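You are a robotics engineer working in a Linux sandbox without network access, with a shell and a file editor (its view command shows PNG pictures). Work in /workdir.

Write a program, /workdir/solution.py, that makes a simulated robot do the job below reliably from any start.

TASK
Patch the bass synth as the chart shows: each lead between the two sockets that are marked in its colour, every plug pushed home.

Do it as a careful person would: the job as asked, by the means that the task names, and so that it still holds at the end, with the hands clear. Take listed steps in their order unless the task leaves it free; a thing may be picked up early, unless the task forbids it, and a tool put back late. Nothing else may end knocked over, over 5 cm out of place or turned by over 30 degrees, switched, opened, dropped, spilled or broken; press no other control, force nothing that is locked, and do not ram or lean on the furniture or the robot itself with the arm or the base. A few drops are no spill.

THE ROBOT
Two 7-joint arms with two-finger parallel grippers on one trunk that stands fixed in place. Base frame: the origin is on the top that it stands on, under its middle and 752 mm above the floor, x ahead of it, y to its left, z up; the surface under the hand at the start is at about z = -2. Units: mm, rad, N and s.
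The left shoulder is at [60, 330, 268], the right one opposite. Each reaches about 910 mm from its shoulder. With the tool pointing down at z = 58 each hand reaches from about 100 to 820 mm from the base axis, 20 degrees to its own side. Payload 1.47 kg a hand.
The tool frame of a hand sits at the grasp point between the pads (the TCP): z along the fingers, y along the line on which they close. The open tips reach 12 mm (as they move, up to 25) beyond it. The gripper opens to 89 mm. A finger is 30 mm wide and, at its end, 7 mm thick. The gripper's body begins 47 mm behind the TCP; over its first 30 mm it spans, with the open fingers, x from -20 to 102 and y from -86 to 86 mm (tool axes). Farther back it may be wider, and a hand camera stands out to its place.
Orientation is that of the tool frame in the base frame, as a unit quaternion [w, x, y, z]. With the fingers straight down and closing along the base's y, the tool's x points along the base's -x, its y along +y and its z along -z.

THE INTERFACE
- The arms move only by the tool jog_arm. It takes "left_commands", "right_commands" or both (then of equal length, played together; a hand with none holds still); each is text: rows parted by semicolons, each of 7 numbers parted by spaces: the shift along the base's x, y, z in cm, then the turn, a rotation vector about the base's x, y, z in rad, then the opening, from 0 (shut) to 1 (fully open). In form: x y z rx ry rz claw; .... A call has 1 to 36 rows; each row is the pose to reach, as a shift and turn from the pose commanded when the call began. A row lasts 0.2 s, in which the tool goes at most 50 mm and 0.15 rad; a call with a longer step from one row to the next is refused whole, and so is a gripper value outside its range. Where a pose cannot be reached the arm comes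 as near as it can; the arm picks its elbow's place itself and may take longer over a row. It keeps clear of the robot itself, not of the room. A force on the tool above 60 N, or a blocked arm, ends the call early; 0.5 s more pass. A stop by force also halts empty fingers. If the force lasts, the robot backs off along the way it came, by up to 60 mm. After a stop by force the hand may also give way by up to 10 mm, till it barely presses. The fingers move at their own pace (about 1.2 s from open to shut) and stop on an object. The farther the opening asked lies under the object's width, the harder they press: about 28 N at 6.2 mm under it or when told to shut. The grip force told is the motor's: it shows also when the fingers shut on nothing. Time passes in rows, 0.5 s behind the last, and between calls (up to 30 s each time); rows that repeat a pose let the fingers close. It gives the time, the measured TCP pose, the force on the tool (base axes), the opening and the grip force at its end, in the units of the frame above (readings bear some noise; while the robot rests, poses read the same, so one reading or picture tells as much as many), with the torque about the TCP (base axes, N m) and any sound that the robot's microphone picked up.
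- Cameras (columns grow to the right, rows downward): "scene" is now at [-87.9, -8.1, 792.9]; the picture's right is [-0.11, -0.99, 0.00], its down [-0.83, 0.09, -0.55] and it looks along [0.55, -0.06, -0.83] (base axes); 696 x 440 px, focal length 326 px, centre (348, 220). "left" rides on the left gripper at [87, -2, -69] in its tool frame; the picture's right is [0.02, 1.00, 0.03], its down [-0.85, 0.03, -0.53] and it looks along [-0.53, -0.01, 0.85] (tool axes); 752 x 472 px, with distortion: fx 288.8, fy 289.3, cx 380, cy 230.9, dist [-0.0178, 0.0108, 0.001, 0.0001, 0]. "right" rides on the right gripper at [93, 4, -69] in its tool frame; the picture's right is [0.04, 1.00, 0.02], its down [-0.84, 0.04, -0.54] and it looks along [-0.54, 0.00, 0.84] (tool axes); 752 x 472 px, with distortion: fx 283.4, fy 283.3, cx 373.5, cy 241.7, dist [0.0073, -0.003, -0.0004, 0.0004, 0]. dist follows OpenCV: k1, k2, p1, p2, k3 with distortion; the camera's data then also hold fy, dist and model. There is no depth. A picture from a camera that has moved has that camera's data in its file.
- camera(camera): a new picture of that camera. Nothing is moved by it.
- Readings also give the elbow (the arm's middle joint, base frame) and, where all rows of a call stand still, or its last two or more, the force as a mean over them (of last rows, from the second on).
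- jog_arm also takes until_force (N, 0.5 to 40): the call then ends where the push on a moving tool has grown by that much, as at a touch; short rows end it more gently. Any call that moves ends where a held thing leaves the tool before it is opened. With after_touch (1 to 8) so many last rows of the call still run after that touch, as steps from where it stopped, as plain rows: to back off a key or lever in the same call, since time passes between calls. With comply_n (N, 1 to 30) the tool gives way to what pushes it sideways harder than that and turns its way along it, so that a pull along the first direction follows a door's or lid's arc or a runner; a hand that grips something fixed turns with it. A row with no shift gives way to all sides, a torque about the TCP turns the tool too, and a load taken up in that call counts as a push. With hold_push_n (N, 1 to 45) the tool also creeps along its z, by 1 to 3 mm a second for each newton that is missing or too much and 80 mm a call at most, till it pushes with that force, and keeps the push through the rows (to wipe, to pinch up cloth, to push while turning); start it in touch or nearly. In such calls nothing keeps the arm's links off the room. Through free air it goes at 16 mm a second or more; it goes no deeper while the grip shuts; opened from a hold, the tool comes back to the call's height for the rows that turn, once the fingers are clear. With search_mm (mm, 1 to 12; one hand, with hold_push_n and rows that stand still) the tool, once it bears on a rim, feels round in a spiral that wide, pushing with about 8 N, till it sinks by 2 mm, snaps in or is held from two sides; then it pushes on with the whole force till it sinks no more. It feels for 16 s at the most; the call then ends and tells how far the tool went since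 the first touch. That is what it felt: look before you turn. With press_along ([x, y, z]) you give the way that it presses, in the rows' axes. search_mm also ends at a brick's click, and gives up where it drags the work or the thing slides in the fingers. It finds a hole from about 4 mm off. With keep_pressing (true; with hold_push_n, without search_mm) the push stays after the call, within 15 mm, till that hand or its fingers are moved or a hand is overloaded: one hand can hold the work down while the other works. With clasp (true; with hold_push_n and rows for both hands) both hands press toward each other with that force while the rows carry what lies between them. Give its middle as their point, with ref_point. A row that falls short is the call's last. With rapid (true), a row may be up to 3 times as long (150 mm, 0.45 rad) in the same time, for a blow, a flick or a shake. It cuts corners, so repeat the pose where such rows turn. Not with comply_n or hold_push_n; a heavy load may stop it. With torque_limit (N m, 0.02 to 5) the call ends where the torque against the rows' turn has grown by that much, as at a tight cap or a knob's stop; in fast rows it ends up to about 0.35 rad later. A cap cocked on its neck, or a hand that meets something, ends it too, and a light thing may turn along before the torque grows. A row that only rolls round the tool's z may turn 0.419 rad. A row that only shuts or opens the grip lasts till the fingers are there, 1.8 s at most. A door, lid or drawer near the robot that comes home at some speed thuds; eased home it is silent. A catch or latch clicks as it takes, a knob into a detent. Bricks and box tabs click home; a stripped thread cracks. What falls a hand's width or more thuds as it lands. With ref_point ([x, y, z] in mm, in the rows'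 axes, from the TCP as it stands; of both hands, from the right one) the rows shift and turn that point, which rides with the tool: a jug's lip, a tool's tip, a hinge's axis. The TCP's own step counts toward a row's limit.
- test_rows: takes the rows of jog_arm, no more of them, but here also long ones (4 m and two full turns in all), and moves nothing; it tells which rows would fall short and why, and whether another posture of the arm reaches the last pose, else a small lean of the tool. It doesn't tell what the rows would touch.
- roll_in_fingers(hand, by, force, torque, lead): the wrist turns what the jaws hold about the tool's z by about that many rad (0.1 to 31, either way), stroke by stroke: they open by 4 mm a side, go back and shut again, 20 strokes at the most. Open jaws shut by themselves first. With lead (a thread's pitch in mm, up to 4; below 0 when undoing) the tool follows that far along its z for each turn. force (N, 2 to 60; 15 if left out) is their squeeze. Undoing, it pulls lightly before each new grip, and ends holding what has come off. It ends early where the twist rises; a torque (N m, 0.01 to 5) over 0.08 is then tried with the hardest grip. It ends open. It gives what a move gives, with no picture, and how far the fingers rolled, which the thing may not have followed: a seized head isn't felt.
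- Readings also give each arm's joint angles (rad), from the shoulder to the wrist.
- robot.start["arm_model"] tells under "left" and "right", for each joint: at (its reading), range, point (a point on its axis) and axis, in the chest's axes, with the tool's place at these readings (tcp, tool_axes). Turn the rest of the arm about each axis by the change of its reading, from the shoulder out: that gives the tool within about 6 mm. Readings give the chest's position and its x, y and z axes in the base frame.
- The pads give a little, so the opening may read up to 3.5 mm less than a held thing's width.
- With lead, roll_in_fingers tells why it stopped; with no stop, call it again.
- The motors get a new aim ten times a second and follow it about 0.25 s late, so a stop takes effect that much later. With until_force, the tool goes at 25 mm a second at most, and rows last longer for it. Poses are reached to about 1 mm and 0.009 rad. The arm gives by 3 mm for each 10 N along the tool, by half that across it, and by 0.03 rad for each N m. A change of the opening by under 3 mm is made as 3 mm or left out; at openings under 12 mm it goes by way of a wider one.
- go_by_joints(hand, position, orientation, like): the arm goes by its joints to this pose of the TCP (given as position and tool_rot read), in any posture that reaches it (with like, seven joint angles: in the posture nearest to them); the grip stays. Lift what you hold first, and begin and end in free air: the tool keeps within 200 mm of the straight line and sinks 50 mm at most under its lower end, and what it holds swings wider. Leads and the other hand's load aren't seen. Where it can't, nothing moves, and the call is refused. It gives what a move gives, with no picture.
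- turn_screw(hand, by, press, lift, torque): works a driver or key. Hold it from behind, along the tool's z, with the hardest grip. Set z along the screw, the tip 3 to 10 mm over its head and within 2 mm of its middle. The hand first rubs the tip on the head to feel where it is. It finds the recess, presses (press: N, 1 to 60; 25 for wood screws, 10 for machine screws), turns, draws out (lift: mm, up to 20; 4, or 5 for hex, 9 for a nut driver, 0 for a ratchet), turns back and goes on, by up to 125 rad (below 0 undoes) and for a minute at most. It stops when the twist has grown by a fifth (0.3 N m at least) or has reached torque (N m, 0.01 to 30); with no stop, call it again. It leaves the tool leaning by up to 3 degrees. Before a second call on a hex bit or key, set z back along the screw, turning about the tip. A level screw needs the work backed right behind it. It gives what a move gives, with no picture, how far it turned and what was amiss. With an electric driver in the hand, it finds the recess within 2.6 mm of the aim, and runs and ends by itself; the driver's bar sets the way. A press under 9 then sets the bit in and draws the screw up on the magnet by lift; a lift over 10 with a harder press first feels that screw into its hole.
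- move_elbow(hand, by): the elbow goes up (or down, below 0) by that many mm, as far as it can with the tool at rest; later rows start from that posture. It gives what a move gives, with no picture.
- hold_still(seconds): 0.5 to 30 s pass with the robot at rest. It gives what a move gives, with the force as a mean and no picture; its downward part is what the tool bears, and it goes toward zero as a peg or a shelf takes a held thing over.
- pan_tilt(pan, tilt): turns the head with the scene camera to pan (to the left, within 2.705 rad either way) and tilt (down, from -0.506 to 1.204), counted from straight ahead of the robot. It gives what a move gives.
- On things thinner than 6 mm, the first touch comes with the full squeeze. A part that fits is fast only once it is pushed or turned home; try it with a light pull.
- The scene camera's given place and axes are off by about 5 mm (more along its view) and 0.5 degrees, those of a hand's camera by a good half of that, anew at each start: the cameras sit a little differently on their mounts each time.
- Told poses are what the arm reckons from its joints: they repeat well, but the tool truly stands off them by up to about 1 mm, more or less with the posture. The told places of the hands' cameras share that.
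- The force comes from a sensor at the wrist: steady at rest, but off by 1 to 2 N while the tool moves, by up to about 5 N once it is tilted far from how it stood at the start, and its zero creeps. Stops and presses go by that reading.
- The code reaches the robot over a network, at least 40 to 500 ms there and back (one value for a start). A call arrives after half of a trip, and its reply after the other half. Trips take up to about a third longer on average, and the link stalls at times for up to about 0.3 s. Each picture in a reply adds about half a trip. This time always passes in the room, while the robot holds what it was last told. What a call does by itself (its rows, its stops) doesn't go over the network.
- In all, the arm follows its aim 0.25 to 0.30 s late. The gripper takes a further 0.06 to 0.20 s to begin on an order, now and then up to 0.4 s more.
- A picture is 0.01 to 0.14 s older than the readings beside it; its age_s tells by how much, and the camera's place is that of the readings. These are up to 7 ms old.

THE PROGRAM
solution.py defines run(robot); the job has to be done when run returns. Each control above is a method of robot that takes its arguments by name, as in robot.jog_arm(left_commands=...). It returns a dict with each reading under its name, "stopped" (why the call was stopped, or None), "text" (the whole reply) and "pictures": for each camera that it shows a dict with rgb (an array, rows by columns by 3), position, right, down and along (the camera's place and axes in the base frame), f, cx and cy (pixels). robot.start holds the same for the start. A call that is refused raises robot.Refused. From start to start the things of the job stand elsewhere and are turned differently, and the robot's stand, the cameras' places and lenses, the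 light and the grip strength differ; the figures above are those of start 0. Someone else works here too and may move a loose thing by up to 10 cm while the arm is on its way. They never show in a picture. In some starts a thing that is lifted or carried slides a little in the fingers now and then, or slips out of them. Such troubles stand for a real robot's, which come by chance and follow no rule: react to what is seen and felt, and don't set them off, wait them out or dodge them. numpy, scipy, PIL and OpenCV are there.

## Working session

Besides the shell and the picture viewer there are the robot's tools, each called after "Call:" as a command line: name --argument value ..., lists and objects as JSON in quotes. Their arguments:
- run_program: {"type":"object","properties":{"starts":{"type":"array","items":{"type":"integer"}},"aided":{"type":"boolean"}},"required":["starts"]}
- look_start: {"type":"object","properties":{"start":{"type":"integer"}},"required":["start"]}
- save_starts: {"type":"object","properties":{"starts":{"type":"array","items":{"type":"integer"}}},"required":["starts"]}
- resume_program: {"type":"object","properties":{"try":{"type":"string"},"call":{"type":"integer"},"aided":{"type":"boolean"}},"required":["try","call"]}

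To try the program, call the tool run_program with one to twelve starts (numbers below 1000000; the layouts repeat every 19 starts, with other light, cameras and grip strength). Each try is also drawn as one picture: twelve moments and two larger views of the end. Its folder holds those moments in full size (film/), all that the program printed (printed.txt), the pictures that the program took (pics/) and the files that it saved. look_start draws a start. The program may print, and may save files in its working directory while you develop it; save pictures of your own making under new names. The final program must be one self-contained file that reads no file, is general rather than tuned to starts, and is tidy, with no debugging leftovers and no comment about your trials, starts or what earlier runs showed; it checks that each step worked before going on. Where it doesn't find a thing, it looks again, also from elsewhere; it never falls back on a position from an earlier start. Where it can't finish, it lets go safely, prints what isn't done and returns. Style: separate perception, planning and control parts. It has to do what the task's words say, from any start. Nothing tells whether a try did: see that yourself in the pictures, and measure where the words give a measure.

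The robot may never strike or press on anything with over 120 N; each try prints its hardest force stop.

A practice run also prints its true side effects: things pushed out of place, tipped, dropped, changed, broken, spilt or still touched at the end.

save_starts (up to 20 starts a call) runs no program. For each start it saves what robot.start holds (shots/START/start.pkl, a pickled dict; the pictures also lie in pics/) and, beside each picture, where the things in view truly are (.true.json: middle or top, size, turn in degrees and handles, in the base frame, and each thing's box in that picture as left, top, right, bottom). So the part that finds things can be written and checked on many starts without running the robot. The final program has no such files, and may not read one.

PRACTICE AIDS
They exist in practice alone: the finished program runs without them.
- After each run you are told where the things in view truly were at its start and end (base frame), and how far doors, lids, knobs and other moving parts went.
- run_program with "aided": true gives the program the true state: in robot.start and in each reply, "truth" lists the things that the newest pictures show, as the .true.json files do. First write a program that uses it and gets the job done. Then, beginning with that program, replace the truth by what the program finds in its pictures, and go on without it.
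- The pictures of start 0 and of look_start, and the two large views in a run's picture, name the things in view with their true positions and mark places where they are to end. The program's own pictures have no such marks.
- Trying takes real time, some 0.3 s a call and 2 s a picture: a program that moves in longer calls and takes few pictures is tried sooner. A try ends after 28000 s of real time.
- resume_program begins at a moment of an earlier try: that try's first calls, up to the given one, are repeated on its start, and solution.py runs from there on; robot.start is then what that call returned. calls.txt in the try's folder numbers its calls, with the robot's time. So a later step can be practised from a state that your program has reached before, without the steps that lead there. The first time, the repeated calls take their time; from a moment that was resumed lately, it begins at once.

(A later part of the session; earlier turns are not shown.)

```bash
cd /workdir && ls && wc -l src/* && cat src/00_head.py src/20_kin.py src/21_plan.py
```

```text
__pycache__
build.sh
e.py
ed.py
exp
lg.py
lib.py
mk.sh
mont.py
off.py
pics
runs
seg.sh
shots
solution.py
src
src_old1
src_old2
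start0
t1.py
t2.py
t3.py
t4.py
t5.py
t6.py
t7.py
t8.py
t9.py
tl.py
v
  186 src/00_head.py
  140 src/10_view.py
  195 src/11_panel.py
   84 src/12_chart.py
  164 src/13_plugs.py
  241 src/20_kin.py
  174 src/21_plan.py
  167 src/30_arm.py
   78 src/40_survey.py
  275 src/50_hand.py
  131 src/60_job.py
 1835 total
"""Patch the bass synth as its chart shows.

The hands first survey the panel and read the chart.  For each lead, one hand
then picks up a plug and lifts it until the other plug hangs free.  The second
hand takes that one out of the air and feels it into its socket; the first hand
does the same with its own.  Once both plugs stand, they are pushed home.

Units are mm, N and degrees, except for joint angles (rad).
"""
import itertools
from contextlib import suppress
from dataclasses import dataclass, field, replace

import cv2
import numpy as np
from scipy import ndimage
from scipy.linalg import block_diag
from scipy.optimize import least_squares, linear_sum_assignment
from scipy.spatial import cKDTree
from scipy.spatial.transform import Rotation

SIDES = {"left": 1, "right": -1}
HUES = {"red": 2, "orange": 24, "yellow": 46, "green": 141, "blue": 215, "purple": 270}

# Proportions of the synth and its leads at scale 1; the scale is measured.
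# Panel coordinates start amid the sockets: v toward the front, u along the rows.
SOCKETS = list(itertools.product(range(2), range(7)))
SOCKET_VU = np.array([[58.0 * (row - 0.5), 40.0 * (col - 3)] for row, col in SOCKETS])
KNOB_VU = np.array([[-107.0, 55.0 * k] for k in range(-2, 3)])
RING_RADIUS, KNOB_RADIUS, KNOB_HEIGHT = 9.0, 13.0, 22.0
CASE_BACK, CASE_FRONT, CASE_HALF, CASE_HEIGHT = -152.0, 70.0, 162.0, 62.0
CHEEK_WIDTH, CHEEK_RISE = 12.0, 4.0
PIN, BARREL, SLEEVE, BARREL_RADIUS = 30.0, 28.0, 12.0, 7.0
CORD, DETENT = 375.0, 12.0

FULL_OPENING = 89.0
FINGER_HALF = 15.0


class Setback(Exception):
    """A step did not work; the job goes on from what is seen next."""


# ------------------------------------------------------------------ geometry

X, Y, Z = np.eye(3)


def norm(v):
    return np.linalg.norm(v, axis=-1)


def unit(v):
    v = np.asarray(v, float)
    return v / np.maximum(norm(v), 1e-9)[..., None]


def turn(axis, degrees):
    return Rotation.from_rotvec(unit(axis) * np.radians(degrees)).as_matrix()


def rotvec(matrix):
    return Rotation.from_matrix(matrix).as_rotvec()


def heading(degrees):
    angle = np.radians(degrees)
    return np.stack([np.cos(angle), np.sin(angle), 0 * angle], -1)


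def azimuth(v):
    return np.degrees(np.arctan2(v[..., 1], v[..., 0]))


def wrap(degrees):
    return (degrees + 180) % 360 - 180


def ramp(value, low, high):
    return np.clip((value - low) / (high - low), 0, 1)


def attitude(facing, tilt):
    """Tool axes with the camera's side toward `facing` and the fingers swung that way by `tilt`."""
    return turn(Z, facing - 180) @ turn(Y, tilt) @ np.diag([-1.0, 1.0, -1.0])


@dataclass
class Pose:
    p: np.ndarray
    R: np.ndarray

    def shifted(self, by):
        return Pose(self.p + by, self.R)

    def to_base(self, points):
        return points @ self.R.T + self.p

    def to_local(self, points):
        return (points - self.p) @ self.R

    def toward(self, other, share):
        step = Rotation.from_rotvec(rotvec(other.R @ self.R.T) * share).as_matrix()
        return Pose(self.p + (other.p - self.p) * share, step @ self.R)


@dataclass
class Plug:
    """The middle of a plug's barrel and the direction of its pin."""
    centre: np.ndarray
    axis: np.ndarray
    quality: float = 0.0

    def to_base(self, pose):
        return Plug(pose.to_base(self.centre), pose.R @ self.axis, self.quality)

    def to_local(self, pose):
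        return Plug(pose.to_local(self.centre), self.axis @ pose.R, self.quality)


@dataclass
class Synth:
    origin: np.ndarray
    yaw: float
    scale: float

    @property
    def frame(self):
        return Pose(self.origin, turn(Z, self.yaw))

    def point(self, vu, height=0.0):
        vu = np.asarray(vu, float)
        local = np.concatenate([vu, np.full(vu.shape[:-1] + (1,), height)], -1)
        return self.frame.to_base(local * self.scale)

    def socket(self, name):
        return self.point(SOCKET_VU[SOCKETS.index(name)])

    def upright(self, name, gap):
        """A plug over the named socket, with that gap under its barrel."""
        return Plug(self.socket(name) + (gap + self.scale * BARREL / 2) * Z, -Z)

    def outside(self, points):
        """Level distance from the case's outline, negative within it."""
        local = self.frame.to_local(points)
        dv = abs(local[..., 0] - self.scale * (CASE_FRONT + CASE_BACK) / 2)
        dv = dv - self.scale * (CASE_FRONT - CASE_BACK) / 2
        return corner_distance(dv, abs(local[..., 1]) - self.scale * CASE_HALF)

    def hides(self, points, eye):
        """Whether the case stands between the points and the eye."""
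        top = self.origin[2] + CHEEK_RISE * self.scale
        share = np.clip((top - points[..., 2:]) / (eye[2] - points[..., 2:]), 0, 1)
        crossed = [self.outside(points + part * share * (eye - points)) < 0 for part in (0.5, 1)]
        return (points[..., 2] < self.origin[2]) & (crossed[0] | crossed[1])


def corner_distance(a, b):
    """Signed distance from the region where two distances, square to each other, are negative."""
    return np.hypot(np.maximum(a, 0), np.maximum(b, 0)) + np.minimum(np.maximum(a, b), 0)


def fingertip(opening):
    """How far the fingers reach beyond the TCP."""
    return 24.5 - 12.5 * (max(opening - 20, 0) / 69) ** 2


def hand_parts(opening):
    """The hand as convex blocks, each between two rectangles (x0, x1, y0, y1, z) of the tool frame."""
    half, tip = opening / 2, fingertip(opening)
    blocks = []
    for s in (1, -1):
        blocks += [
            [(-15, 15, s * half, s * (half + 7), tip), (-15, 15, s * half, s * (half + 7), tip - 40)],
            [(-9, 9, s * half, s * (half + 13), tip - 8), (-15, 15, s * half, s * (half + 14), tip - 40)],
            [(-15, 15, s * (half + 3), s * (half + 19), tip - 40), (-15, 15, s * 12, s * (half + 19), -47)],
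            [(-7, 7, s * (half + 8), s * (half + 19), tip - 44), (-7, 7, s * 30, s * (66 + half / 2.2), -45)],
            [(-7, 7, s * 30, s * (66 + half / 2.2), -45), (-7, 7, s * 30, s * (52 + half / 1.3), -72)]]
    blocks += [
        [(-29, 29, -54, 54, -47), (-40, 40, -52, 52, -160)],
        [(-39, 39, -39, 55, -160), (-39, 39, -39, 55, -200)],
        [(-60, -30, -16, 16, -83), (-60, -30, -16, 16, -123)],
        [(92, 104, -17, 17, -64), (74, 117, -17, 17, -84)],
        [(74, 117, -17, 17, -84), (30, 45, -6, 6, -130)]]
    return [np.array([[[[x, y, z] for x in (x0, x1)] for y in (y0, y1)] for x0, x1, y0, y1, z in block], float)
            for block in blocks]


# ------------------------------------------------------------------ planning

class Kinematics:
    """One arm's joints; all methods take many postures at once."""

    LINK_RADII = np.repeat([65.0, 65.0, 60.0, 55.0, 52.0, 45.0, 72.0, 38.0], 4)

    def __init__(self, model, chest):
        self.rest = np.array(model["at"])
        self.low, self.high = np.array(model["range"]).T
        self.points = chest.to_base(np.array(model["point"]))
        self.axes = unit(model["axis"]) @ chest.R.T
        tool_axes = Rotation.from_matrix(np.array(model["tool_axes"]).T).as_matrix()
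        self.tool = Pose(chest.to_base(np.array(model["tcp"])), chest.R @ tool_axes)

    def forward(self, q):
        """TCP positions, tool axes, and the points and axes of the joints."""
        R, t = np.tile(np.eye(3), (len(q), 1, 1)), np.zeros((len(q), 3))
        points, axes = [], []
        for angle, point, axis in zip((q - self.rest).T, self.points, self.axes):
            points.append(R @ point + t)
            axes.append(R @ axis)
            R = R @ Rotation.from_rotvec(angle[:, None] * axis).as_matrix()
            t = points[-1] - R @ point
        return R @ self.tool.p + t, R @ self.tool.R, np.stack(points, 1), np.stack(axes, 1)

    def solve(self, poses, q, rounds=40):
        """Postures near q, and with its roll of the upper arm, that reach the poses; and whether each does."""
        goal_p, goal_R = np.array([pose.p for pose in poses]), np.array([pose.R for pose in poses])
        seed = q
        for left in range(rounds, 0, -1):
            p, R, points, axes = self.forward(q)
            error = np.c_[(goal_p - p) / 300, rotvec(goal_R @ R.transpose(0, 2, 1))]
            effect = np.concatenate([np.cross(axes, p[:, None] - points) / 300, axes], 2)
            crowded = np.maximum(q - self.high + 0.45, 0) + np.minimum(q - self.low - 0.45, 0)
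            wish = (-0.6 * crowded + 0.3 * (seed - q) * (np.arange(7) == 2)) * (left > 6)
            rest = error - np.einsum("nij,ni->nj", effect, wish)
            gram = effect.transpose(0, 2, 1) @ effect + 2e-3 * np.eye(6)
            step = wish + (effect @ np.linalg.solve(gram, rest[..., None]))[..., 0]
            step /= np.maximum(abs(step).max(1, keepdims=True) / 0.4, 1)
            q = np.clip(q + step, self.low + 0.12, self.high - 0.12)
        return q, (norm(error) < 0.004) & (q[:, 3] > 0.6)

    def seeds(self, pose, rolls):
        """Rough postures for the pose; rolling the upper arm turns the shoulder's housing elsewhere."""
        swing = np.radians(azimuth(pose.p - 200 * pose.R[:, 2] - self.points[0])) * self.axes[0, 2]
        return [[swing - roll, 0.2 * np.cos(roll), roll, 1.9, twist, 1.1, spin]
                for roll in rolls for twist in (-0.7, 0.7) for spin in (-2.2, 0, 2.2) if roll == 0 or swing < 0.3]

    def links(self, q):
        """Centres of the balls of LINK_RADII that cover the arm; the last four are the shoulder's housing."""
        _, R, points, axes = self.forward(q)
        shoulder, upper, elbow, wrist, flange = (points[:, k] for k in (0, 2, 3, 5, 6))
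        along = np.einsum("ni,ni->n", elbow - wrist, axes[:, 4])[:, None] * axes[:, 4]
        chain = [(2 * shoulder + upper) / 3, upper, elbow, wrist + 0.7 * along, wrist, flange - 97 * R[..., 2], flange]
        housing = shoulder - 72 * np.sign(shoulder[:, 1:2]) * axes[:, 1]
        rise = unit(upper - shoulder)
        pairs = list(zip(chain, chain[1:])) + [(wrist, wrist), (housing - 40 * rise, housing + 120 * rise)]
        return np.stack([a + (b - a) * share for a, b in pairs for share in (0.25, 0.5, 0.75, 1)], 1)

    def strain(self, q):
        """How awkward postures are: near a joint's end, stretched, or with the elbow swung aside."""
        room = np.minimum(q - self.low, self.high - q).min(-1)
        aside = 0.25 * abs(q[..., 2]) + 2 * abs(np.sin(q[..., 1]) * np.sin(q[..., 2]))
        return 4 * np.maximum(0.4 - room, 0) + 2 * np.maximum(1 - q[..., 3], 0) + aside


def joint_distance(a, b):
    return norm((a - b) * [1, 1, 1, 1, 0.7, 0.7, 0.7])


def hand_points(opening, coarse=False):
    """Points all over the hand's surface, densest on the fingers."""
    points = []
    for block in hand_parts(opening):
        spacing = 35 if coarse else 5 if block[..., 2].max() > 0 else 12
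        ticks = [np.linspace(0, 1, 2 + int(norm(np.diff(block, axis=k)).max() / spacing)) for k in range(3)]
        shares = np.array([s for s in itertools.product(*ticks) if 0 in s or 1 in s])
        weights = np.stack([1 - shares, shares], -1)
        points.append(np.einsum("ni,nj,nk,ijkd->nd", *weights.transpose(1, 0, 2), block))
    return np.concatenate(points)


HAND_OUTLINE, HAND_SURFACE = hand_points(50, coarse=True), hand_points(24)


@dataclass
class World:
    """What is known of the work place.

    `filled` are the sockets with a plug in them, `home` or not; `hanging` is where a lead hangs from a hand.
    """
    table: float
    synth: Synth = None
    chart: Chart = None
    filled: set = field(default_factory=set)
    home: set = field(default_factory=set)
    hanging: np.ndarray = None

    @property
    def scale(self):
        return self.synth.scale

    def floor(self, points):
        """Height of the table or the panel, whichever lies under the points."""
        return np.where(self.synth.outside(points) < 0, self.synth.origin[2], self.table)

    def distance(self, points):
        """Distance from the synth, its knobs, the plugs standing in it and the chart."""
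        synth, scale = self.synth, self.scale
        local = synth.frame.to_local(points)
        outside = synth.outside(points)
        cheeks = np.maximum(outside, scale * (CASE_HALF - CHEEK_WIDTH) - abs(local[..., 1]))
        least = np.minimum(corner_distance(outside, local[..., 2] + 5),
                           corner_distance(cheeks, local[..., 2] - scale * CHEEK_RISE))
        plugs = SOCKET_VU[[SOCKETS.index(name) for name in self.filled]]
        for places, radius, height in ((KNOB_VU, KNOB_RADIUS + 3, KNOB_HEIGHT + 3),
                                       (plugs, BARREL_RADIUS, BARREL + SLEEVE)):
            if len(places):
                level = cKDTree(places * scale).query(local[..., :2])[0] - radius * scale
                least = np.minimum(least, corner_distance(level, local[..., 2] - height * scale))
        if self.chart is not None:
            least = np.minimum(least, self.chart.distance(points) - 12)
        return least

    def room(self, pose, socket=None):
        """The clearance of a hand that works down among the things, on the plug in that socket if one is named."""
        points = pose.to_base(HAND_SURFACE)
        others = replace(self, filled=self.filled - {socket})
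        return min(others.distance(points).min(), points[:, 2].min() - self.table + 5)

    def headroom(self, points):
        """Distance from all that a hand in passing keeps clear of, arching cords included."""
        least = np.minimum(self.distance(points), points[..., 2] - self.table - 30)
        for socket in self.filled:
            least = np.minimum(least, norm(points - self.synth.upright(socket, 0).centre) - self.scale * CORD / 2)
        return least

    def clear_of_cords(self, pose, direction=Z):
        """The first pose along the direction from which the hand can pass freely."""
        lifts = np.outer(np.arange(0, 300, 10), direction)
        clear = self.headroom(pose.to_base(HAND_OUTLINE) + lifts[:, None]).min(1) > 10
        return pose.shifted(lifts[clear.argmax() if clear.any() else -1])


@dataclass
class Course:
    """Poses that an arm can pass through in a row, with its postures at the two ends."""
    poses: list
    first: np.ndarray
    last: np.ndarray
    cost: float
    detail: object


class Planner:
    """Finds postures and ways for one arm."""

    def __init__(self, side, kinematics, world):
        self.sign, self.kinematics, self.world = SIDES[side], kinematics, world
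        self.other_arm = None

    def arm_clearance(self, q):
        """The clearance of the arm, and that of its shoulder's housing, which may come close to the chart."""
        links = self.kinematics.links(q)
        distance = np.minimum(self.world.distance(links), links[..., 2] - self.world.table)
        distance = np.minimum(distance, self.other_arm.distance(links) - 20)
        distance -= Kinematics.LINK_RADII
        return distance[:, :-4].min(1), distance[:, -4:].min(1)

    def courses(self, options):
        """All ways for the arm to follow the options, each (poses, cost, detail) with as many poses."""
        chart = self.world.chart
        rolls = (0, -0.6, -2.6) if chart and chart.distance(self.kinematics.points[0]) < 135 else (0,)
        trials = [(option, seed) for option in options for seed in self.kinematics.seeds(option[0][-1], rolls)]
        if not trials:
            return []
        q, postures, works = np.array([seed for _, seed in trials]), [], True
        for k in reversed(range(len(options[0][0]))):
            q, reached = self.kinematics.solve([option[0][k] for option, _ in trials], q, 14 if postures else 40)
            works = works & reached & (abs(q - postures[-1]).max(1) < 1.2 if postures else True)
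            postures.append(q)
        clearance, housing = np.min([self.arm_clearance(q) for q in postures], 0)
        effort = self.kinematics.strain(np.array(postures)).max(0)
        effort += 1.5 * ramp(clearance, 45, 5) + 3 * ramp(housing, 6, -4)
        found, known = [], set()
        for k in np.flatnonzero(works & (clearance > 5)):
            poses, cost, detail = trials[k][0]
            key = (id(poses), *np.round(postures[0][k] / 0.4))
            if key not in known:
                known.add(key)
                found.append(Course(poses, postures[-1][k], postures[0][k], cost + effort[k], detail))
        return found

    def passable(self, start, end, tether, strict):
        """Whether the joints can go straight from one posture to the other."""
        q = np.linspace(start, end, 16)
        p, R, _, _ = self.kinematics.forward(q)
        if tether is not None and norm(p - tether[0]).max() > max(tether[1], *norm(p[[0, -1]] - tether[0])):
            return False
        if norm(p - np.linspace(p[0], p[-1], 16)).max() > 170 or p[:, 2].min() < p[[0, -1], 2].min() - 40:
            return False
        clearance, housing = self.arm_clearance(q)
        if strict and housing.min() < min(0, housing[0], housing[-1]):
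            return False
        hand = HAND_OUTLINE @ R.transpose(0, 2, 1) + p[:, None]
        clearance = np.minimum(clearance, np.minimum(self.world.headroom(hand), self.other_arm.distance(hand)).min(1))
        if self.world.hanging is not None:
            clearance = np.minimum(clearance, norm((hand - self.world.hanging)[..., :2]).min(1) - 50)
        wanted = np.minimum(20, np.minimum(clearance[0] - 3 + np.arange(16), clearance[-1] + 12 - np.arange(16)))
        return (clearance >= wanted).all()

    def route(self, start, end, tether, strict):
        """Postures to pass between two others, or None; a tether (point, length) limits the way."""
        if self.passable(start, end, tether, strict):
            return []
        between = np.linspace(start, end, 5)
        p, R, _, _ = self.kinematics.forward(between)
        routes = []
        for lift, line in itertools.product((0, 40, 90, 160), (np.linspace(p[0], p[-1], 5), p)):
            q, reached = self.kinematics.solve([Pose(a + lift * Z, b) for a, b in zip(line, R)], between, 20)
            if tether is not None:
                reached &= norm(line + lift * Z - tether[0]) < tether[1]
            routes += [list(q[stops]) for stops in ([2], [1, 3], [1, 2, 3], [0, 2, 4]) if reached[stops].all()]
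        for stops in sorted(routes, key=len):
            if all(self.passable(a, b, tether, strict) for a, b in zip([start] + stops, stops + [end])):
                return stops
        return None

    def viewpoints(self, target, distances, facings, tilts):
        """Poses that put the target amid the free part of the picture; earlier choices are preferred."""
        options = []
        for choice in itertools.product(enumerate(distances), enumerate(facings), enumerate(tilts)):
            ranks, (distance, facing, tilt) = zip(*choice)
            R = attitude(facing, tilt)
            pose = Pose(target - R @ [90 - 0.29 * distance, 0, 0.956 * distance - 69], R)
            if self.world.headroom(pose.to_base(HAND_OUTLINE)).min() > 15:
                options.append(([pose], 0.5 * sum(ranks), None))
        return self.courses(options)


def seat(lean, depth):
    """A plug in the tool's frame, its pin `lean` degrees from x toward z and its axis `depth` within the fingers."""
    cos, sin = np.cos(np.radians(lean)), np.sin(np.radians(lean))
    axis, inward = np.array([cos, 0, sin]), np.array([sin, 0, -cos]) * np.sign(cos)
    corner = np.array([-FINGER_HALF * np.sign(round(inward[0], 3)), 0, fingertip(0)])
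    return Plug(corner + depth * inward + 1.5 * axis, axis)


def hand_on(plug, held, facing, roll=0.0):
    """The tool's pose in which the plug sits as `held`, with the camera's side toward `facing`."""
    across = turn(plug.axis, roll) @ heading(facing - 90)
    across = unit(across - (across @ plug.axis) * plug.axis)
    R = np.c_[plug.axis, across, np.cross(plug.axis, across)] @ np.c_[held.axis, Y, np.cross(held.axis, Y)].T
    return Pose(plug.centre - R @ held.centre, R)


def depth_of(held):
    """How far the fingers reach past the axis of a plug that points out of them."""
    return np.cross(held.centre - [-FINGER_HALF, 0, fingertip(0)], Y) @ held.axis


def can_insert(held):
    """Whether a plug so held can be stood upright in a socket with the hand clear of the panel."""
    return held.axis[0] > 0 and held.axis[2] > 0.79 and 0 < depth_of(held) < 22


def behind(pose):
    """The level direction toward the camera's side of the hand."""
    return heading(azimuth(pose.R[:, 0]))


def way_to(standing):
    """The poses from which a plug is brought down to where it stands in its socket."""
    return [standing.shifted(160 * Z + 60 * behind(standing)), standing.shifted(85 * Z)]


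def catching_spot(synth, socket):
    """Where a plug for that socket is caught: above all cords, in easy reach of both arms."""
    x, y, z = synth.socket(socket)
    return np.array([np.clip(x - 60, 480, 530), np.clip(y, -90, 90), z + 245])


CATCH_SEAT, PUSH_SEAT = seat(56, 12), seat(70, 13)


@dataclass
class Grasp:
    """A way to take a lying plug."""
    plug: Plug
    held: Plug
    roll: float

    @property
    def pose(self):
        return hand_on(self.plug, self.held, azimuth(self.plug.axis) + 180 * (self.held.axis[0] < 0), self.roll)

    @property
    def away(self):
        """The direction in which the hand leaves the plug, square to it."""
        return self.pose.R @ np.cross(Y, self.held.axis) * np.sign(self.held.axis[0])


class PlugPlanner(Planner):
    """The courses by which an arm can do each step with a plug."""

    def grasps(self, plugs, views, tried):
        """From high above down onto one of the lying plugs; poses like those tried before are avoided."""
        world, options = self.world, []
        for plug in plugs:
            flat = plug.axis[2] == 0
            clutter = finger_room(views, plug)[1]
            for lean, roll in itertools.product((60, 56, 30, 0, -30, 150, 180, 210),
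                                                (0, 8, -8) if flat else range(-160, 181, 20)):
                grasp = Grasp(plug, seat(lean, BARREL_RADIUS * world.scale - 0.7 if flat else 7), roll)
                pose = grasp.pose
                hover = pose.shifted(45 * grasp.away)
                if pose.R[2, 2] > -0.3 or min(world.room(pose.shifted(3 * Z)), world.room(hover)) < 4.5:
                    continue
                cost = 4 * (not can_insert(grasp.held)) + 0.3 * (lean == 56) + (14 if flat else 2) * abs(pose.R[2, 1])
                cost += 14 * clutter + 8 * max(0.85 - plug.quality, 0)
                cost += sum(1 + 3 * (norm(rotvec(old.R @ pose.R.T)) < 0.3)
                            for old in tried if norm(old.p - pose.p) < 25)
                options.append(([world.clear_of_cords(hover.shifted(80 * Z)), hover, pose], cost, grasp))
        return self.courses(sorted(options, key=lambda option: option[1])[:30])

    def dangles(self, held, pose, spot):
        """Up from the pose with the plug in hand, and across until the lead's other plug hangs at the spot."""
        options = []
        for facing, tilt, flip in itertools.product(range(-30, 121, 30), (45, 60, 75, 90), (0, 1)):
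            R = attitude(-self.sign * facing + 180 * flip, -tilt if flip else tilt)
            pin = R @ held.axis
            bend = np.arccos(np.clip(pin[2], -1, 1)) / (np.pi / 2)
            if bend > 1.2:
                continue
            hang = 75 * bend * heading(azimuth(pin)) + (CORD + BARREL + 2 * SLEEVE - 37 * bend ** 2) * Z
            end = Pose(spot + self.world.scale * hang - R @ held.centre, R)
            for share in (1, 0.75, 0.5):
                hoisted = end.shifted(share * (pose.p - end.p) * [1, 1, 0])
                options.append(([hoisted, end], 2 * (1 - share) + abs(facing - 60) / 90, None))
        return self.courses(options)

    def _at_socket(self, held, socket, gap, way_in, margin=2.0):
        """Through the poses `way_in(pose)` to the pose with the plug that far above home in the socket."""
        synth, options = self.world.synth, []
        for aside in range(-90, 61, 6):
            facing = synth.yaw + 180 + self.sign * aside
            pose = hand_on(synth.upright(socket, gap), held, facing)
            pushed = hand_on(synth.upright(socket, 0), PUSH_SEAT, facing)
            room = min(self.world.room(pose, socket), self.world.room(pushed, socket))
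            if room > margin:
                options.append((way_in(pose) + [pose], abs(aside) / 25 + 2 * ramp(room, 8, 2), facing))
        return self.courses(options)

    def catches(self, spot, socket):
        """Past two viewpoints to a plug that hangs at the spot, and on with it to the socket."""
        def way_in(pose):
            turned, catch = (hand_on(Plug(spot, -Z), CATCH_SEAT, azimuth(behind(pose)) - self.sign * aside)
                             for aside in (15, 0))
            views = [view.shifted(110 * behind(view) + 70 * Z + self.sign * aside * view.R[:, 1])
                     for view, aside in ((turned, 40), (catch, -30))]
            return views + [catch] + way_to(pose)

        return self._at_socket(CATCH_SEAT, socket, DETENT, way_in, margin=5)

    def insertions(self, held, socket):
        return self._at_socket(held, socket, DETENT, way_to)

    def reaches(self, socket):
        """With empty fingers to the plug that stands in the socket, from its side."""
        return self._at_socket(PUSH_SEAT, socket, DETENT, lambda pose: [
            self.world.clear_of_cords(pose.shifted(20 * behind(pose)), -pose.R[:, 2])])

    def carries(self, held, pose, paths):
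        """Along one of the paths with the plug in hand, the tool turned little; earlier paths are preferred."""
        options = []
        for rank, path in enumerate(paths):
            for share in (0, 0.4, 1):
                R = pose.toward(Pose(pose.p, attitude(-40 * self.sign, 65)), share).R
                options.append(([Pose(place - R @ held.centre, R) for place in path], share + 0.5 * rank, None))
        return self.courses(options)

    def escorts(self, held, pose, twin_path, facing):
        """Beside the other hand on its way, so that the cord leads away from that hand with little slack."""
        offsets = [turn(Z, facing + 180) @ unit([ahead, self.sign * aside, 1]) * 0.87 * CORD * self.world.scale
                   for ahead, aside in ((0.7, 0.4), (0.7, 0.8), (0.45, 0.5), (0.4, 0.9))]
        return self.carries(held, pose, [twin_path + offset for offset in offsets])

    def hold_downs(self, socket):
        """Down with shut fingers onto the panel, beside the hand that pulls a plug out of the socket."""
        world, options = self.world, []
        u = SOCKET_VU[SOCKETS.index(socket), 1]
        for apart, facing, tilt in itertools.product((140, 160, 185), (30, 60, 90, 120), (-10, -20)):
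            R = attitude(world.synth.yaw + self.sign * facing, tilt)
            place = world.synth.point([-66, u + self.sign * apart], 3)
            pose = Pose(place - fingertip(0) * R[:, 2], R)
            if world.synth.outside(place) < -10 and world.room(pose.shifted(5 * Z)) > 3:
                options.append(([world.clear_of_cords(pose, -R[:, 2]), pose], apart / 50 + tilt / 20, None))
        return self.courses(options)

    def set_downs(self, held, anchor):
        """Down with the plug in hand onto the table or the panel, near the anchor (a point and a distance)."""
        world, options = self.world, []
        places = [(v, u) for u in (-300, -240, 240, 300) for v in (-130, -70)] + [(-65, u) for u in (-80, 0, 80)]
        for centre, yaw in itertools.product(world.synth.point(places), range(0, 360, 45)):
            for rise in (3, 25, 50):
                centre[2] = world.floor(centre) + BARREL_RADIUS * world.scale + rise
                pose = Grasp(Plug(centre.copy(), heading(world.synth.yaw + yaw)), held, 0).pose
                if norm(centre - anchor[0]) < anchor[1] and world.room(pose) > 6:
                    cost = rise / 15 + 2 * ramp(world.synth.outside(centre), 130, 0) + norm(centre - anchor[0]) / 300
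                    options.append(([world.clear_of_cords(pose.shifted(200 * Z)), pose], cost, None))
                    break
        return self.courses(options)
```

```bash
cd /workdir && cat src/30_arm.py src/40_survey.py
```

```text
# ------------------------------------------------------------------- control

class Arm:
    """Moves one arm and takes its pictures.

    `aim` is the pose last commanded, `held` the plug in the fingers, in the tool's frame.
    """

    TUG = 4.0

    def __init__(self, robot, side, world):
        self.robot, self.side, self.sign = robot, side, SIDES[side]
        chest = Pose(np.array(robot.start["chest position"]), np.array(robot.start["chest axes"]).T)
        self.kinematics = Kinematics(robot.start["arm_model"][side], chest)
        self.planner = PlugPlanner(side, self.kinematics, world)
        self.calibration = Calibration()
        self._note(robot.start)
        self.aim, self.opening, self.held, self.parked = self.pose, FULL_OPENING, None, False

    @property
    def other(self):
        return self.planner.other_arm

    def _note(self, reply):
        w, x, y, z = reply[f"{self.side}_tool_rot"]
        self.pose = Pose(np.array(reply[f"{self.side}_position"]), Rotation.from_quat([x, y, z, w]).as_matrix())
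        self.q = np.array(reply[f"{self.side}_joint angles"])
        self.force = np.array(reply[f"{self.side}_force"])
        self.width = reply[f"{self.side}_gripper_width"]

    def _call(self, control, **arguments):
        """Use one of the robot's controls; true if it ran to its end."""
        reply = control(**arguments)
        self.text = reply["text"]
        for arm in (self, self.other):
            arm._note(reply)
        for arm in (self, self.other):
            if arm.held and arm.width < 9:
                arm.held, self.aim, self.other.aim = None, self.pose, self.other.pose
                raise Setback("a plug slipped out of the fingers")
        return not (reply["stopped"] or "out of reach" in self.text)

    def _rows(self, poses):
        rows = [[*(pose.p - self.aim.p) / 10, *rotvec(pose.R @ self.aim.R.T), self.opening / FULL_OPENING]
                for pose in poses]
        return "; ".join(" ".join(f"{value:.5f}" for value in row) for row in rows)

    def distance(self, points):
        """How far the points are from this arm and its hand, less a margin."""
        links = norm(points[..., None, :] - self.kinematics.links(self.q[None])[0]) - Kinematics.LINK_RADII
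        return np.minimum(links.min(-1), cKDTree(self.pose.to_base(HAND_OUTLINE)).query(points)[0]) - 15

    def wait(self, seconds):
        self._call(self.robot.hold_still, seconds=seconds)

    def look(self):
        picture = self.robot.camera(camera=self.side)["pictures"][self.side]
        view = View(picture, self.side, self.pose, self.width)
        view.calibrate(self.calibration)
        if self.planner.world.chart:
            view.overlook(self.planner.world.chart.drawing)
        return view

    def jog(self, *poses, opening=None, step=30.0, rest=0, escorted=False, **how):
        """Go straight through the poses and stay for `rest` rows; true if nothing cut the move short.

        If escorted, and the other hand holds the same lead, that one shifts along.
        """
        if opening is not None:
            self.opening = opening
        path, self.parked = [], False
        for start, end in zip((self.aim,) + poses, poses or (self.aim,)):
            count = int(max(norm(end.p - start.p) / step, norm(rotvec(end.R @ start.R.T)) / 0.11)) + 1
            path += [start.toward(end, (k + 1) / count) for k in range(count)]
        path += path[-1:] * rest
        for first in range(0, len(path), 36):
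            parts = {self: path[first:first + 36]}
            if escorted and self.held and self.other.held:
                parts[self.other] = [self.other.aim.shifted(pose.p - self.aim.p) for pose in parts[self]]
            commands = {f"{arm.side}_commands": arm._rows(part) for arm, part in parts.items()}
            done = self._call(self.robot.jog_arm, **commands, **how)
            for arm, part in parts.items():
                arm.aim = part[-1] if done else arm.pose
            if not done:
                return False
        return True

    def move(self, *poses, **how):
        """Like jog, from free air: what the arm stands off its aim is made up for."""
        self.aim = self.pose
        return self.jog(*poses, **how)

    def ease(self, *poses, **how):
        """Like move, but slowly, and stopping at a touch or at the tug of a cord."""
        return self.move(*poses, until_force=self.TUG, **how)

    def grip(self, opening):
        if opening != self.opening:
            self.jog(opening=opening)

    def rise(self, direction=Z):
        """Draw the hand out of the cords; one that has caught on it is slipped off sideways."""
        for attempt in range(10):
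            clear = self.planner.world.clear_of_cords(self.pose, direction)
            if norm(clear.p - self.pose.p) < 15 or self.ease(clear, escorted=True):
                return
            slack = self.pose.shifted(-8 * direction)
            self.ease(slack, escorted=True)
            self.ease(slack.shifted(-40 * turn(Z, 110 * attempt) @ behind(slack)), escorted=True)
        raise Setback(f"the {self.side} hand is caught in the cords")

    def swing(self, q, pose=None):
        """Go by the joints to a posture, and exactly to the pose if one is given; false if the robot can't."""
        if pose is None:
            p, R, _, _ = self.kinematics.forward(q[None])
            pose = Pose(p[0], R[0])
        x, y, z, w = Rotation.from_matrix(pose.R).as_quat().tolist()
        try:
            done = self._call(self.robot.go_by_joints, hand=self.side, position=pose.p.tolist(),
                              orientation=[w, x, y, z], like=q.tolist())
        except self.robot.Refused:
            return False
        self.aim, self.parked = self.pose, False
        return done

    def glide(self, q, pose=None, escorted=False):
        """Like swing, but gently enough for a lead in the fingers."""
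        p, R, _, _ = self.kinematics.forward(np.linspace(self.q, q, 2 + int(joint_distance(self.q, q) / 0.3))[1:])
        poses, start = list(map(Pose, p, R)), self.pose
        if self.ease(*poses[:-1], pose or poses[-1], escorted=escorted):
            return True
        if "out of reach" in self.text:
            return False
        self.ease(self.pose.shifted(30 * unit(start.p - self.pose.p)), escorted=escorted)
        raise Setback("the lead has caught on something")

    def ranked(self, courses):
        """The best courses first; a hand with a plug must not wind the cord up by a long way round."""
        return sorted(courses, key=lambda c: c.cost + (0.8 if self.held else 0.3) * joint_distance(c.first, self.q))

    def travel(self, courses, tether=None, **how):
        """Go to the beginning of the best of the courses that can be reached, and return that one."""
        if not self.held:
            self.rise()
        go = self.glide if self.held else self.swing
        for strict, course in itertools.product((True, False), self.ranked(courses)[:8]):
            stops = self.planner.route(self.q, course.first, tether, strict)
            if stops is not None and all(go(q, **how) for q in stops) and go(course.first, course.poses[0], **how):
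                return course
        raise Setback(f"the {self.side} arm found no way")

    def park(self):
        """Draw the arm back to its own side, as far out as there is room."""
        if not self.parked:
            places = (480, 400, 320) if self.planner.world.chart else (280,)
            self.travel(self.planner.courses([
                ([Pose(np.array([320.0, out * self.sign, 340.0]), attitude(facing, 0))], -out / 300, None)
                for out in places for facing in range(0, 360, 60)]))
            self.parked = True


def both_arms(robot, world):
    left, right = (Arm(robot, side, world) for side in SIDES)
    left.planner.other_arm, right.planner.other_arm = right, left
    return [left, right]


class Survey:
    """Finds the synth, reads the chart and calibrates the hand cameras."""

    # Distance, facing (for the left hand; mirrored for the right) and tilt of the views of the panel.
    PANEL_VIEWS = [(200, -130, 35), (190, 165, -10), (310, 95, -12), (210, 80, 30), (310, 20, 30)]

    def __init__(self, robot, arms, world):
        self.robot, self.arms, self.world = robot, arms, world

    def run(self):
        world = self.world
        world.synth = self.spot_synth()
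        near, far = sorted(self.arms, key=lambda arm: -arm.sign * world.synth.origin[1])
        if far.pose.p[1] * far.sign < 300:
            far.park()
        chart_views = self.view_chart(near)
        far.parked = False
        far.park()
        panel_views = self.view_panel(near)
        near.park()
        panel_views += self.view_panel(far)
        rough = next(filter(None, (find_synth(view, world.synth.origin[2]) for view in panel_views)), world.synth)
        world.synth, calibrations = fit_survey(panel_views, rough)
        world.table = world.synth.origin[2] - CASE_HEIGHT * world.scale
        for arm in self.arms:
            arm.calibration = calibrations[arm.side]
        for view in chart_views:
            view.calibrate(near.calibration)
        world.chart = read_chart(chart_views) or world.chart
        return panel_views

    def spot_synth(self):
        z = self.world.table + CASE_HEIGHT
        pictures = self.robot.start["pictures"]
        views = [View(pictures[arm.side], arm.side, arm.pose) for arm in self.arms] + [View(pictures["scene"])]
        for view in views:
            if synth := find_synth(view, z):
                return synth
        for pan in (0.0, 0.35, -0.35):
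            self.robot.pan_tilt(pan=pan, tilt=0.9)
            for arm in self.arms:
                arm.move(arm.pose.shifted([0, 60 * arm.sign, 25]))
            scene = View(self.robot.camera(camera="scene")["pictures"]["scene"])
            for view in [scene] + [arm.look() for arm in self.arms]:
                if synth := find_synth(view, z):
                    return synth
        raise Setback("the synth was not found")

    def view_chart(self, arm):
        """Look behind the synth until two pictures agree on the chart."""
        behind = self.world.synth.point([-270, 0], 25)
        views = []
        for sideways, facing, distance in ((0, 175, 300), (0, 155, 320), (-1, 170, 360), (1, 170, 360), (-1, 150, 400)):
            target = behind * [1, 0.5, 1] + 90 * sideways * arm.sign * Y
            facings = -arm.sign * (facing - np.array([0, 8, 16]))
            try:
                arm.travel(arm.planner.viewpoints(target, [distance], facings, [58, 50]))
            except Setback:
                continue
            views.append(arm.look())
            self.world.chart = read_chart(views)
            if self.world.chart:
                return views
        raise Setback("the chart could not be read")

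    def view_panel(self, arm):
        views = []
        for distance, facing, tilt in self.PANEL_VIEWS:
            facings = arm.sign * (facing + np.array([0, -15, 15, -30, 30]))
            try:
                arm.travel(arm.planner.viewpoints(self.world.synth.origin, [distance, distance + 30], facings,
                                                  [tilt, tilt + 12, tilt - 12]))
            except Setback:
                continue
            views.append(arm.look())
        return views
```

```bash
cd /workdir && cat src/50_hand.py
```

```text
class Handling:
    """The single steps with the plugs of one lead.  Each checks its own result and raises Setback if it failed."""

    LOOSE_GRIP = 8.0
    # Where a pin is tried round its hole, toward the camera and across: a picture tells the distance least well.
    TAPS = [(-1.5, 0), (-5, 0), (2, 0), (-8.5, 0), (5.5, 0), (-12, 0), (-3, 3), (-3, -3), (1, 3), (1, -3)]

    def __init__(self, world, panel, colour):
        self.world, self.panel, self.colour = world, panel, colour
        self.barrel = 2 * BARREL_RADIUS * world.scale
        self.tried, self.misses = [], {}

    def finder(self, *views):
        return PlugFinder(views, self.colour, self.world)

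    def follow_synth(self, *views):
        """Find the synth anew in the pictures; true if it shows."""
        synth, match = self.panel.locate(views, self.world.synth)
        if match > 0.6:
            self.world.synth = synth
        return match > 0.6

    def check_synth(self, arm, view):
        """Make sure that the synth still stands where the hand is heading; if it doesn't show, step back and look."""
        before = self.world.synth.point(SOCKET_VU)
        if self.follow_synth(view):
            if norm(self.world.synth.point(SOCKET_VU) - before).max() < 15:
                return
        else:
            for _ in range(2):
                pose = arm.pose
                arm.ease(Pose(pose.p + 25 * (behind(pose) + Z), turn(pose.R[:, 1], 18) @ pose.R), escorted=True)
                if self.follow_synth(arm.look()):
                    break
        raise Setback("the synth has moved")

    def close_on(self, arm, held):
        """Shut the fingers and note how the plug sits in them."""
        self.pinch(arm)
        arm.held = Plug(held.centre * [1, 0, 1], unit(held.axis * [1, 0, 1]))
        self.misses[arm] = 0

    def pinch(self, arm):
        arm.grip(0)
        if abs(arm.width - self.barrel) > 2.2:
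            self.let_go(arm)
            raise Setback("the fingers did not close on the plug alone")

    def let_go(self, arm):
        arm.held = None
        arm.grip(max(arm.width, self.barrel) + self.LOOSE_GRIP)

    def check_seat(self, arm, view):
        """See whether the plug has slid in the fingers."""
        seen = PlugFinder([view], self.colour, self.world, gripped=True).ranged(arm.held.to_base(arm.pose))
        if seen.quality > 0.7:
            arm.held = seen.to_local(arm.pose)

    def pick_up(self, arm, courses):
        arm.grip(56)
        course = arm.travel(courses)
        grasp = course.detail
        self.tried.append(grasp.pose)
        if not arm.ease(course.poses[1]):
            raise Setback("something is in the way above the plug")
        view = arm.look()
        plug = self.finder(view).again(grasp.plug)
        if plug.quality < 0.62 or norm(plug.centre - grasp.plug.centre) > 10:
            raise Setback("the plug is not where it was seen")
        grasp = replace(grasp, plug=plug)
        arm.grip(finger_room([view], plug)[0])
        if arm.move(grasp.pose.shifted(15 * grasp.away), step=8):
            if not arm.move(grasp.pose.shifted(-5 * grasp.away), step=1.2, until_force=3):
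                arm.move(arm.pose.shifted(0.8 * grasp.away))
        self.close_on(arm, plug.to_local(arm.pose))
        self.tried.pop()
        arm.ease(arm.pose.shifted(15 * grasp.away), course.poses[0])

    def dangle(self, arm, spot, tether=None):
        """Lift the lead by the plug in hand until its other plug hangs at the spot."""
        course = arm.travel(arm.planner.dangles(arm.held, arm.pose, spot), tether)
        if not arm.ease(course.poses[1]):
            raise Setback("the lead could not be carried over the synth")

    def hand_over(self, holder, socket):
        """The holder lets the lead's free plug hang, and the other hand takes it out of the air."""
        catcher, spot = holder.other, catching_spot(self.world.synth, socket)
        self.misses[holder] += 1
        catcher.park()
        self.dangle(holder, spot)
        self.world.hanging = spot
        try:
            catcher.grip(FULL_OPENING)
            course = catcher.travel(catcher.planner.catches(spot, socket))
            for _ in range(3):
                if self.catch(catcher, self.watch(catcher, course.poses[:2], spot), course.detail):
                    self.misses[holder] = 0
                    return
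                catcher.move(catcher.pose.shifted(50 * behind(catcher.pose)), course.poses[0], opening=FULL_OPENING)
            raise Setback("the hanging plug could not be caught")
        finally:
            if not catcher.held:
                catcher.park()
            self.world.hanging = None

    def watch(self, arm, viewpoints, spot):
        """The hanging plug, once it is seen to be at rest."""
        view, last = arm.look(), Plug(spot, -Z)
        for k in range(1, 14):
            arm.move(viewpoints[k % 2])
            earlier, view = view, arm.look()
            plug = self.finder(earlier, view).hanging(spot)
            if min(plug.quality, last.quality) > 0.7 and norm(plug.centre - last.centre) < 2 + k / 4:
                return plug
            last = plug
        raise Setback("no plug hangs under the hand")

    def catch(self, arm, plug, facing):
        """Close the fingers on a hanging plug; true if it then sits well in them."""
        arm.move(hand_on(plug, CATCH_SEAT, facing).shifted(45 * heading(facing)), opening=50)
        for _ in range(3):
            arm.move(hand_on(plug, CATCH_SEAT, facing), step=8, rest=3)
            plug = self.finder(arm.look()).ranged(plug)
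            if plug.quality < 0.7:
                return False
            if norm(plug.to_local(arm.pose).centre - CATCH_SEAT.centre) < 5.5:
                break
        with suppress(Setback):
            self.close_on(arm, plug.to_local(arm.pose))
            self.check_seat(arm, arm.look())
            if norm(arm.held.centre - CATCH_SEAT.centre) < 9:
                return True
        self.let_go(arm)
        return False

    def hand_back(self, giver, socket):
        """With a plug in each hand: the giver lets its own hang from the other hand, so as to take it anew."""
        keeper, spot = giver.other, catching_spot(self.world.synth, socket)
        reach = 0.9 * CORD * self.world.scale
        if giver.pose.p[2] > keeper.pose.p[2]:
            paths = [spot + np.array([[ahead, 210 * giver.sign, 190], [0, 60 * giver.sign, 45]]) for ahead in (70, 20)]
            release = giver.travel(giver.planner.carries(giver.held, giver.pose, paths), (keeper.pose.p, reach)).poses[1]
        else:
            release = Pose(spot + 45 * Z, giver.pose.R)
            giver.ease(release, escorted=True)
        self.dangle(keeper, spot, (giver.pose.p, reach))
        giver.ease(release)
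        self.let_go(giver)
        giver.ease(giver.pose.shifted(-120 * giver.pose.R[:, 2]), opening=FULL_OPENING)

    def insert(self, arm, socket, tether):
        """Feel the plug in hand into the socket, as far as it goes lightly, and let it stand there."""
        world, other = self.world, arm.other
        self.misses[arm] += 1
        courses = arm.ranked(arm.planner.insertions(arm.held, socket))
        if other.held and courses:
            path = np.array([pose.p for pose in [arm.pose] + courses[0].poses])
            other.travel(other.planner.escorts(other.held, other.pose, path, courses[0].detail), (arm.pose.p, CORD))
        facing = arm.travel(courses, tether, escorted=True).detail
        view = arm.look()
        self.check_seat(arm, view)
        self.check_synth(arm, view)
        standing = hand_on(world.synth.upright(socket, DETENT), arm.held, facing)
        touching = standing.shifted((PIN * world.scale - DETENT) * Z)
        if not arm.ease(way_to(standing)[1], touching.shifted(8 * Z), escorted=True):
            raise Setback("something is in the way above the socket")
        for back, across in self.TAPS:
            arm.move(touching.shifted(back * behind(touching) + across * touching.R[:, 1] + 3 * Z), step=4, rest=2)
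            idle = arm.force
            if self.press(arm, touching.p[2] - 3.5, 3.5, 2, idle):
                self.press(arm, standing.p[2], 7, 4, idle)
            if arm.pose.p[2] < standing.p[2] + 6:
                world.filled.add(socket)
                arm.jog(arm.pose)
                self.let_go(arm)
                return facing
            arm.jog(arm.pose.shifted((touching.p[2] + 3 - arm.pose.p[2]) * Z), step=4)
        raise Setback("the plug did not find its hole")

    @staticmethod
    def press(arm, height, force, stride, idle):
        """Go straight down or up to that height with up to that force, giving way sideways; true if it is reached."""
        way = np.sign(height - arm.pose.p[2])
        for _ in range(25):
            load, before = arm.force - idle, arm.pose.p[2]
            step = min(stride, 0.5 * (force + way * load[2]))
            arm.jog(arm.aim.shifted(0.3 * load * [1, 1, 0] + way * step * Z), rest=1)
            if way * (arm.pose.p[2] - height) > 0:
                return True
            if abs(arm.pose.p[2] - before) < 0.15 and -way * (arm.force - idle)[2] > 0.75 * force:
                break
        return False

    def gap_under(self, view, socket):
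        """How far the plug in the socket stands above home, or None if it doesn't show."""
        plug = self.finder(view).shifted(self.world.synth.upright(socket, 9), [Z, view.camera.R[:, 0]], [13, 3])
        return plug.centre[2] - self.world.synth.upright(socket, 0).centre[2] if plug.quality > 0.55 else None

    def reach_round(self, arm, socket):
        """Bring the open fingers round a standing plug from its side, under its arching cord."""
        arm.rise()
        arm.grip(FULL_OPENING)
        facing = arm.travel(arm.planner.reaches(socket)).detail
        self.check_synth(arm, arm.look())
        arm.grip(self.barrel + self.LOOSE_GRIP + 2)
        around = hand_on(self.world.synth.upright(socket, DETENT), PUSH_SEAT, facing)
        if not (arm.ease(around.shifted(20 * behind(around))) and arm.move(around, step=3, until_force=6)):
            raise Setback("something is in the way of the plug")
        return facing

    def take_hold(self, arm, socket, facing):
        """With the open fingers round a standing plug: grip it squarely; gives the gap under it and the idle force."""
        synth = self.world.synth
        arm.move(hand_on(synth.upright(socket, DETENT), PUSH_SEAT, facing), step=4)
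        seen = self.gap_under(arm.look(), socket)
        gap = DETENT * (socket not in self.world.home) if seen is None else seen
        if abs(gap - DETENT) > 2.5:
            arm.move(hand_on(synth.upright(socket, gap), PUSH_SEAT, facing), step=4)
        idle = arm.force
        arm.grip(0)
        if seen is None and arm.width < 9:
            self.world.filled.discard(socket)
            self.world.home.discard(socket)
        self.pinch(arm)
        return gap, idle

    def push_home(self, arm, socket, facing):
        """With the open fingers round a standing plug: push it straight down until it is seen to sit on the panel."""
        for force in (32, 55):
            gap, idle = self.take_hold(arm, socket, facing)
            top = arm.pose.p[2]
            try:
                self.press(arm, top - gap - 3, force, 5, idle)
            finally:
                arm.jog(arm.pose, step=8, rest=1)
                self.let_go(arm)
            seen = self.gap_under(arm.look(), socket)
            if (gap - top + arm.pose.p[2] if seen is None else seen) < 2:
                self.world.home.add(socket)
                return
        raise Setback("the plug is not home yet")

    def pull_out(self, arm, socket):
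        """Take a plug out of its socket again, while the other hand holds the synth down."""
        helper = arm.other
        helper.park()
        gap, idle = self.take_hold(arm, socket, self.reach_round(arm, socket))
        try:
            helper.grip(0)
            down = helper.travel(helper.planner.hold_downs(socket)).poses[1]
            if not helper.ease(down.shifted(10 * Z)):
                raise Setback("something is in the way above the panel")
            self.press(helper, down.p[2] - 20, 45, 6, helper.force)
            free = self.press(arm, arm.pose.p[2] + DETENT + 4 - gap, 48, 4, idle)
        except Setback:
            free = False
        helper.jog(helper.pose.shifted(10 * Z), step=6)
        if free:
            self.close_on(arm, PUSH_SEAT)
            self.world.filled.discard(socket)
            self.world.home.discard(socket)
        else:
            arm.jog(arm.pose, step=8)
            self.let_go(arm)
        helper.rise(-helper.pose.R[:, 2])
        helper.park()
        if not (free and arm.ease(arm.pose.shifted(160 * Z))):
            raise Setback("the plug could not be pulled out")

    def back_out(self, arm):
        """Draw the open fingers off a plug and up out of the cords."""
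        arm.ease(arm.pose.shifted(20 * behind(arm.pose) + 8 * Z))
        arm.rise(-arm.pose.R[:, 2])
```

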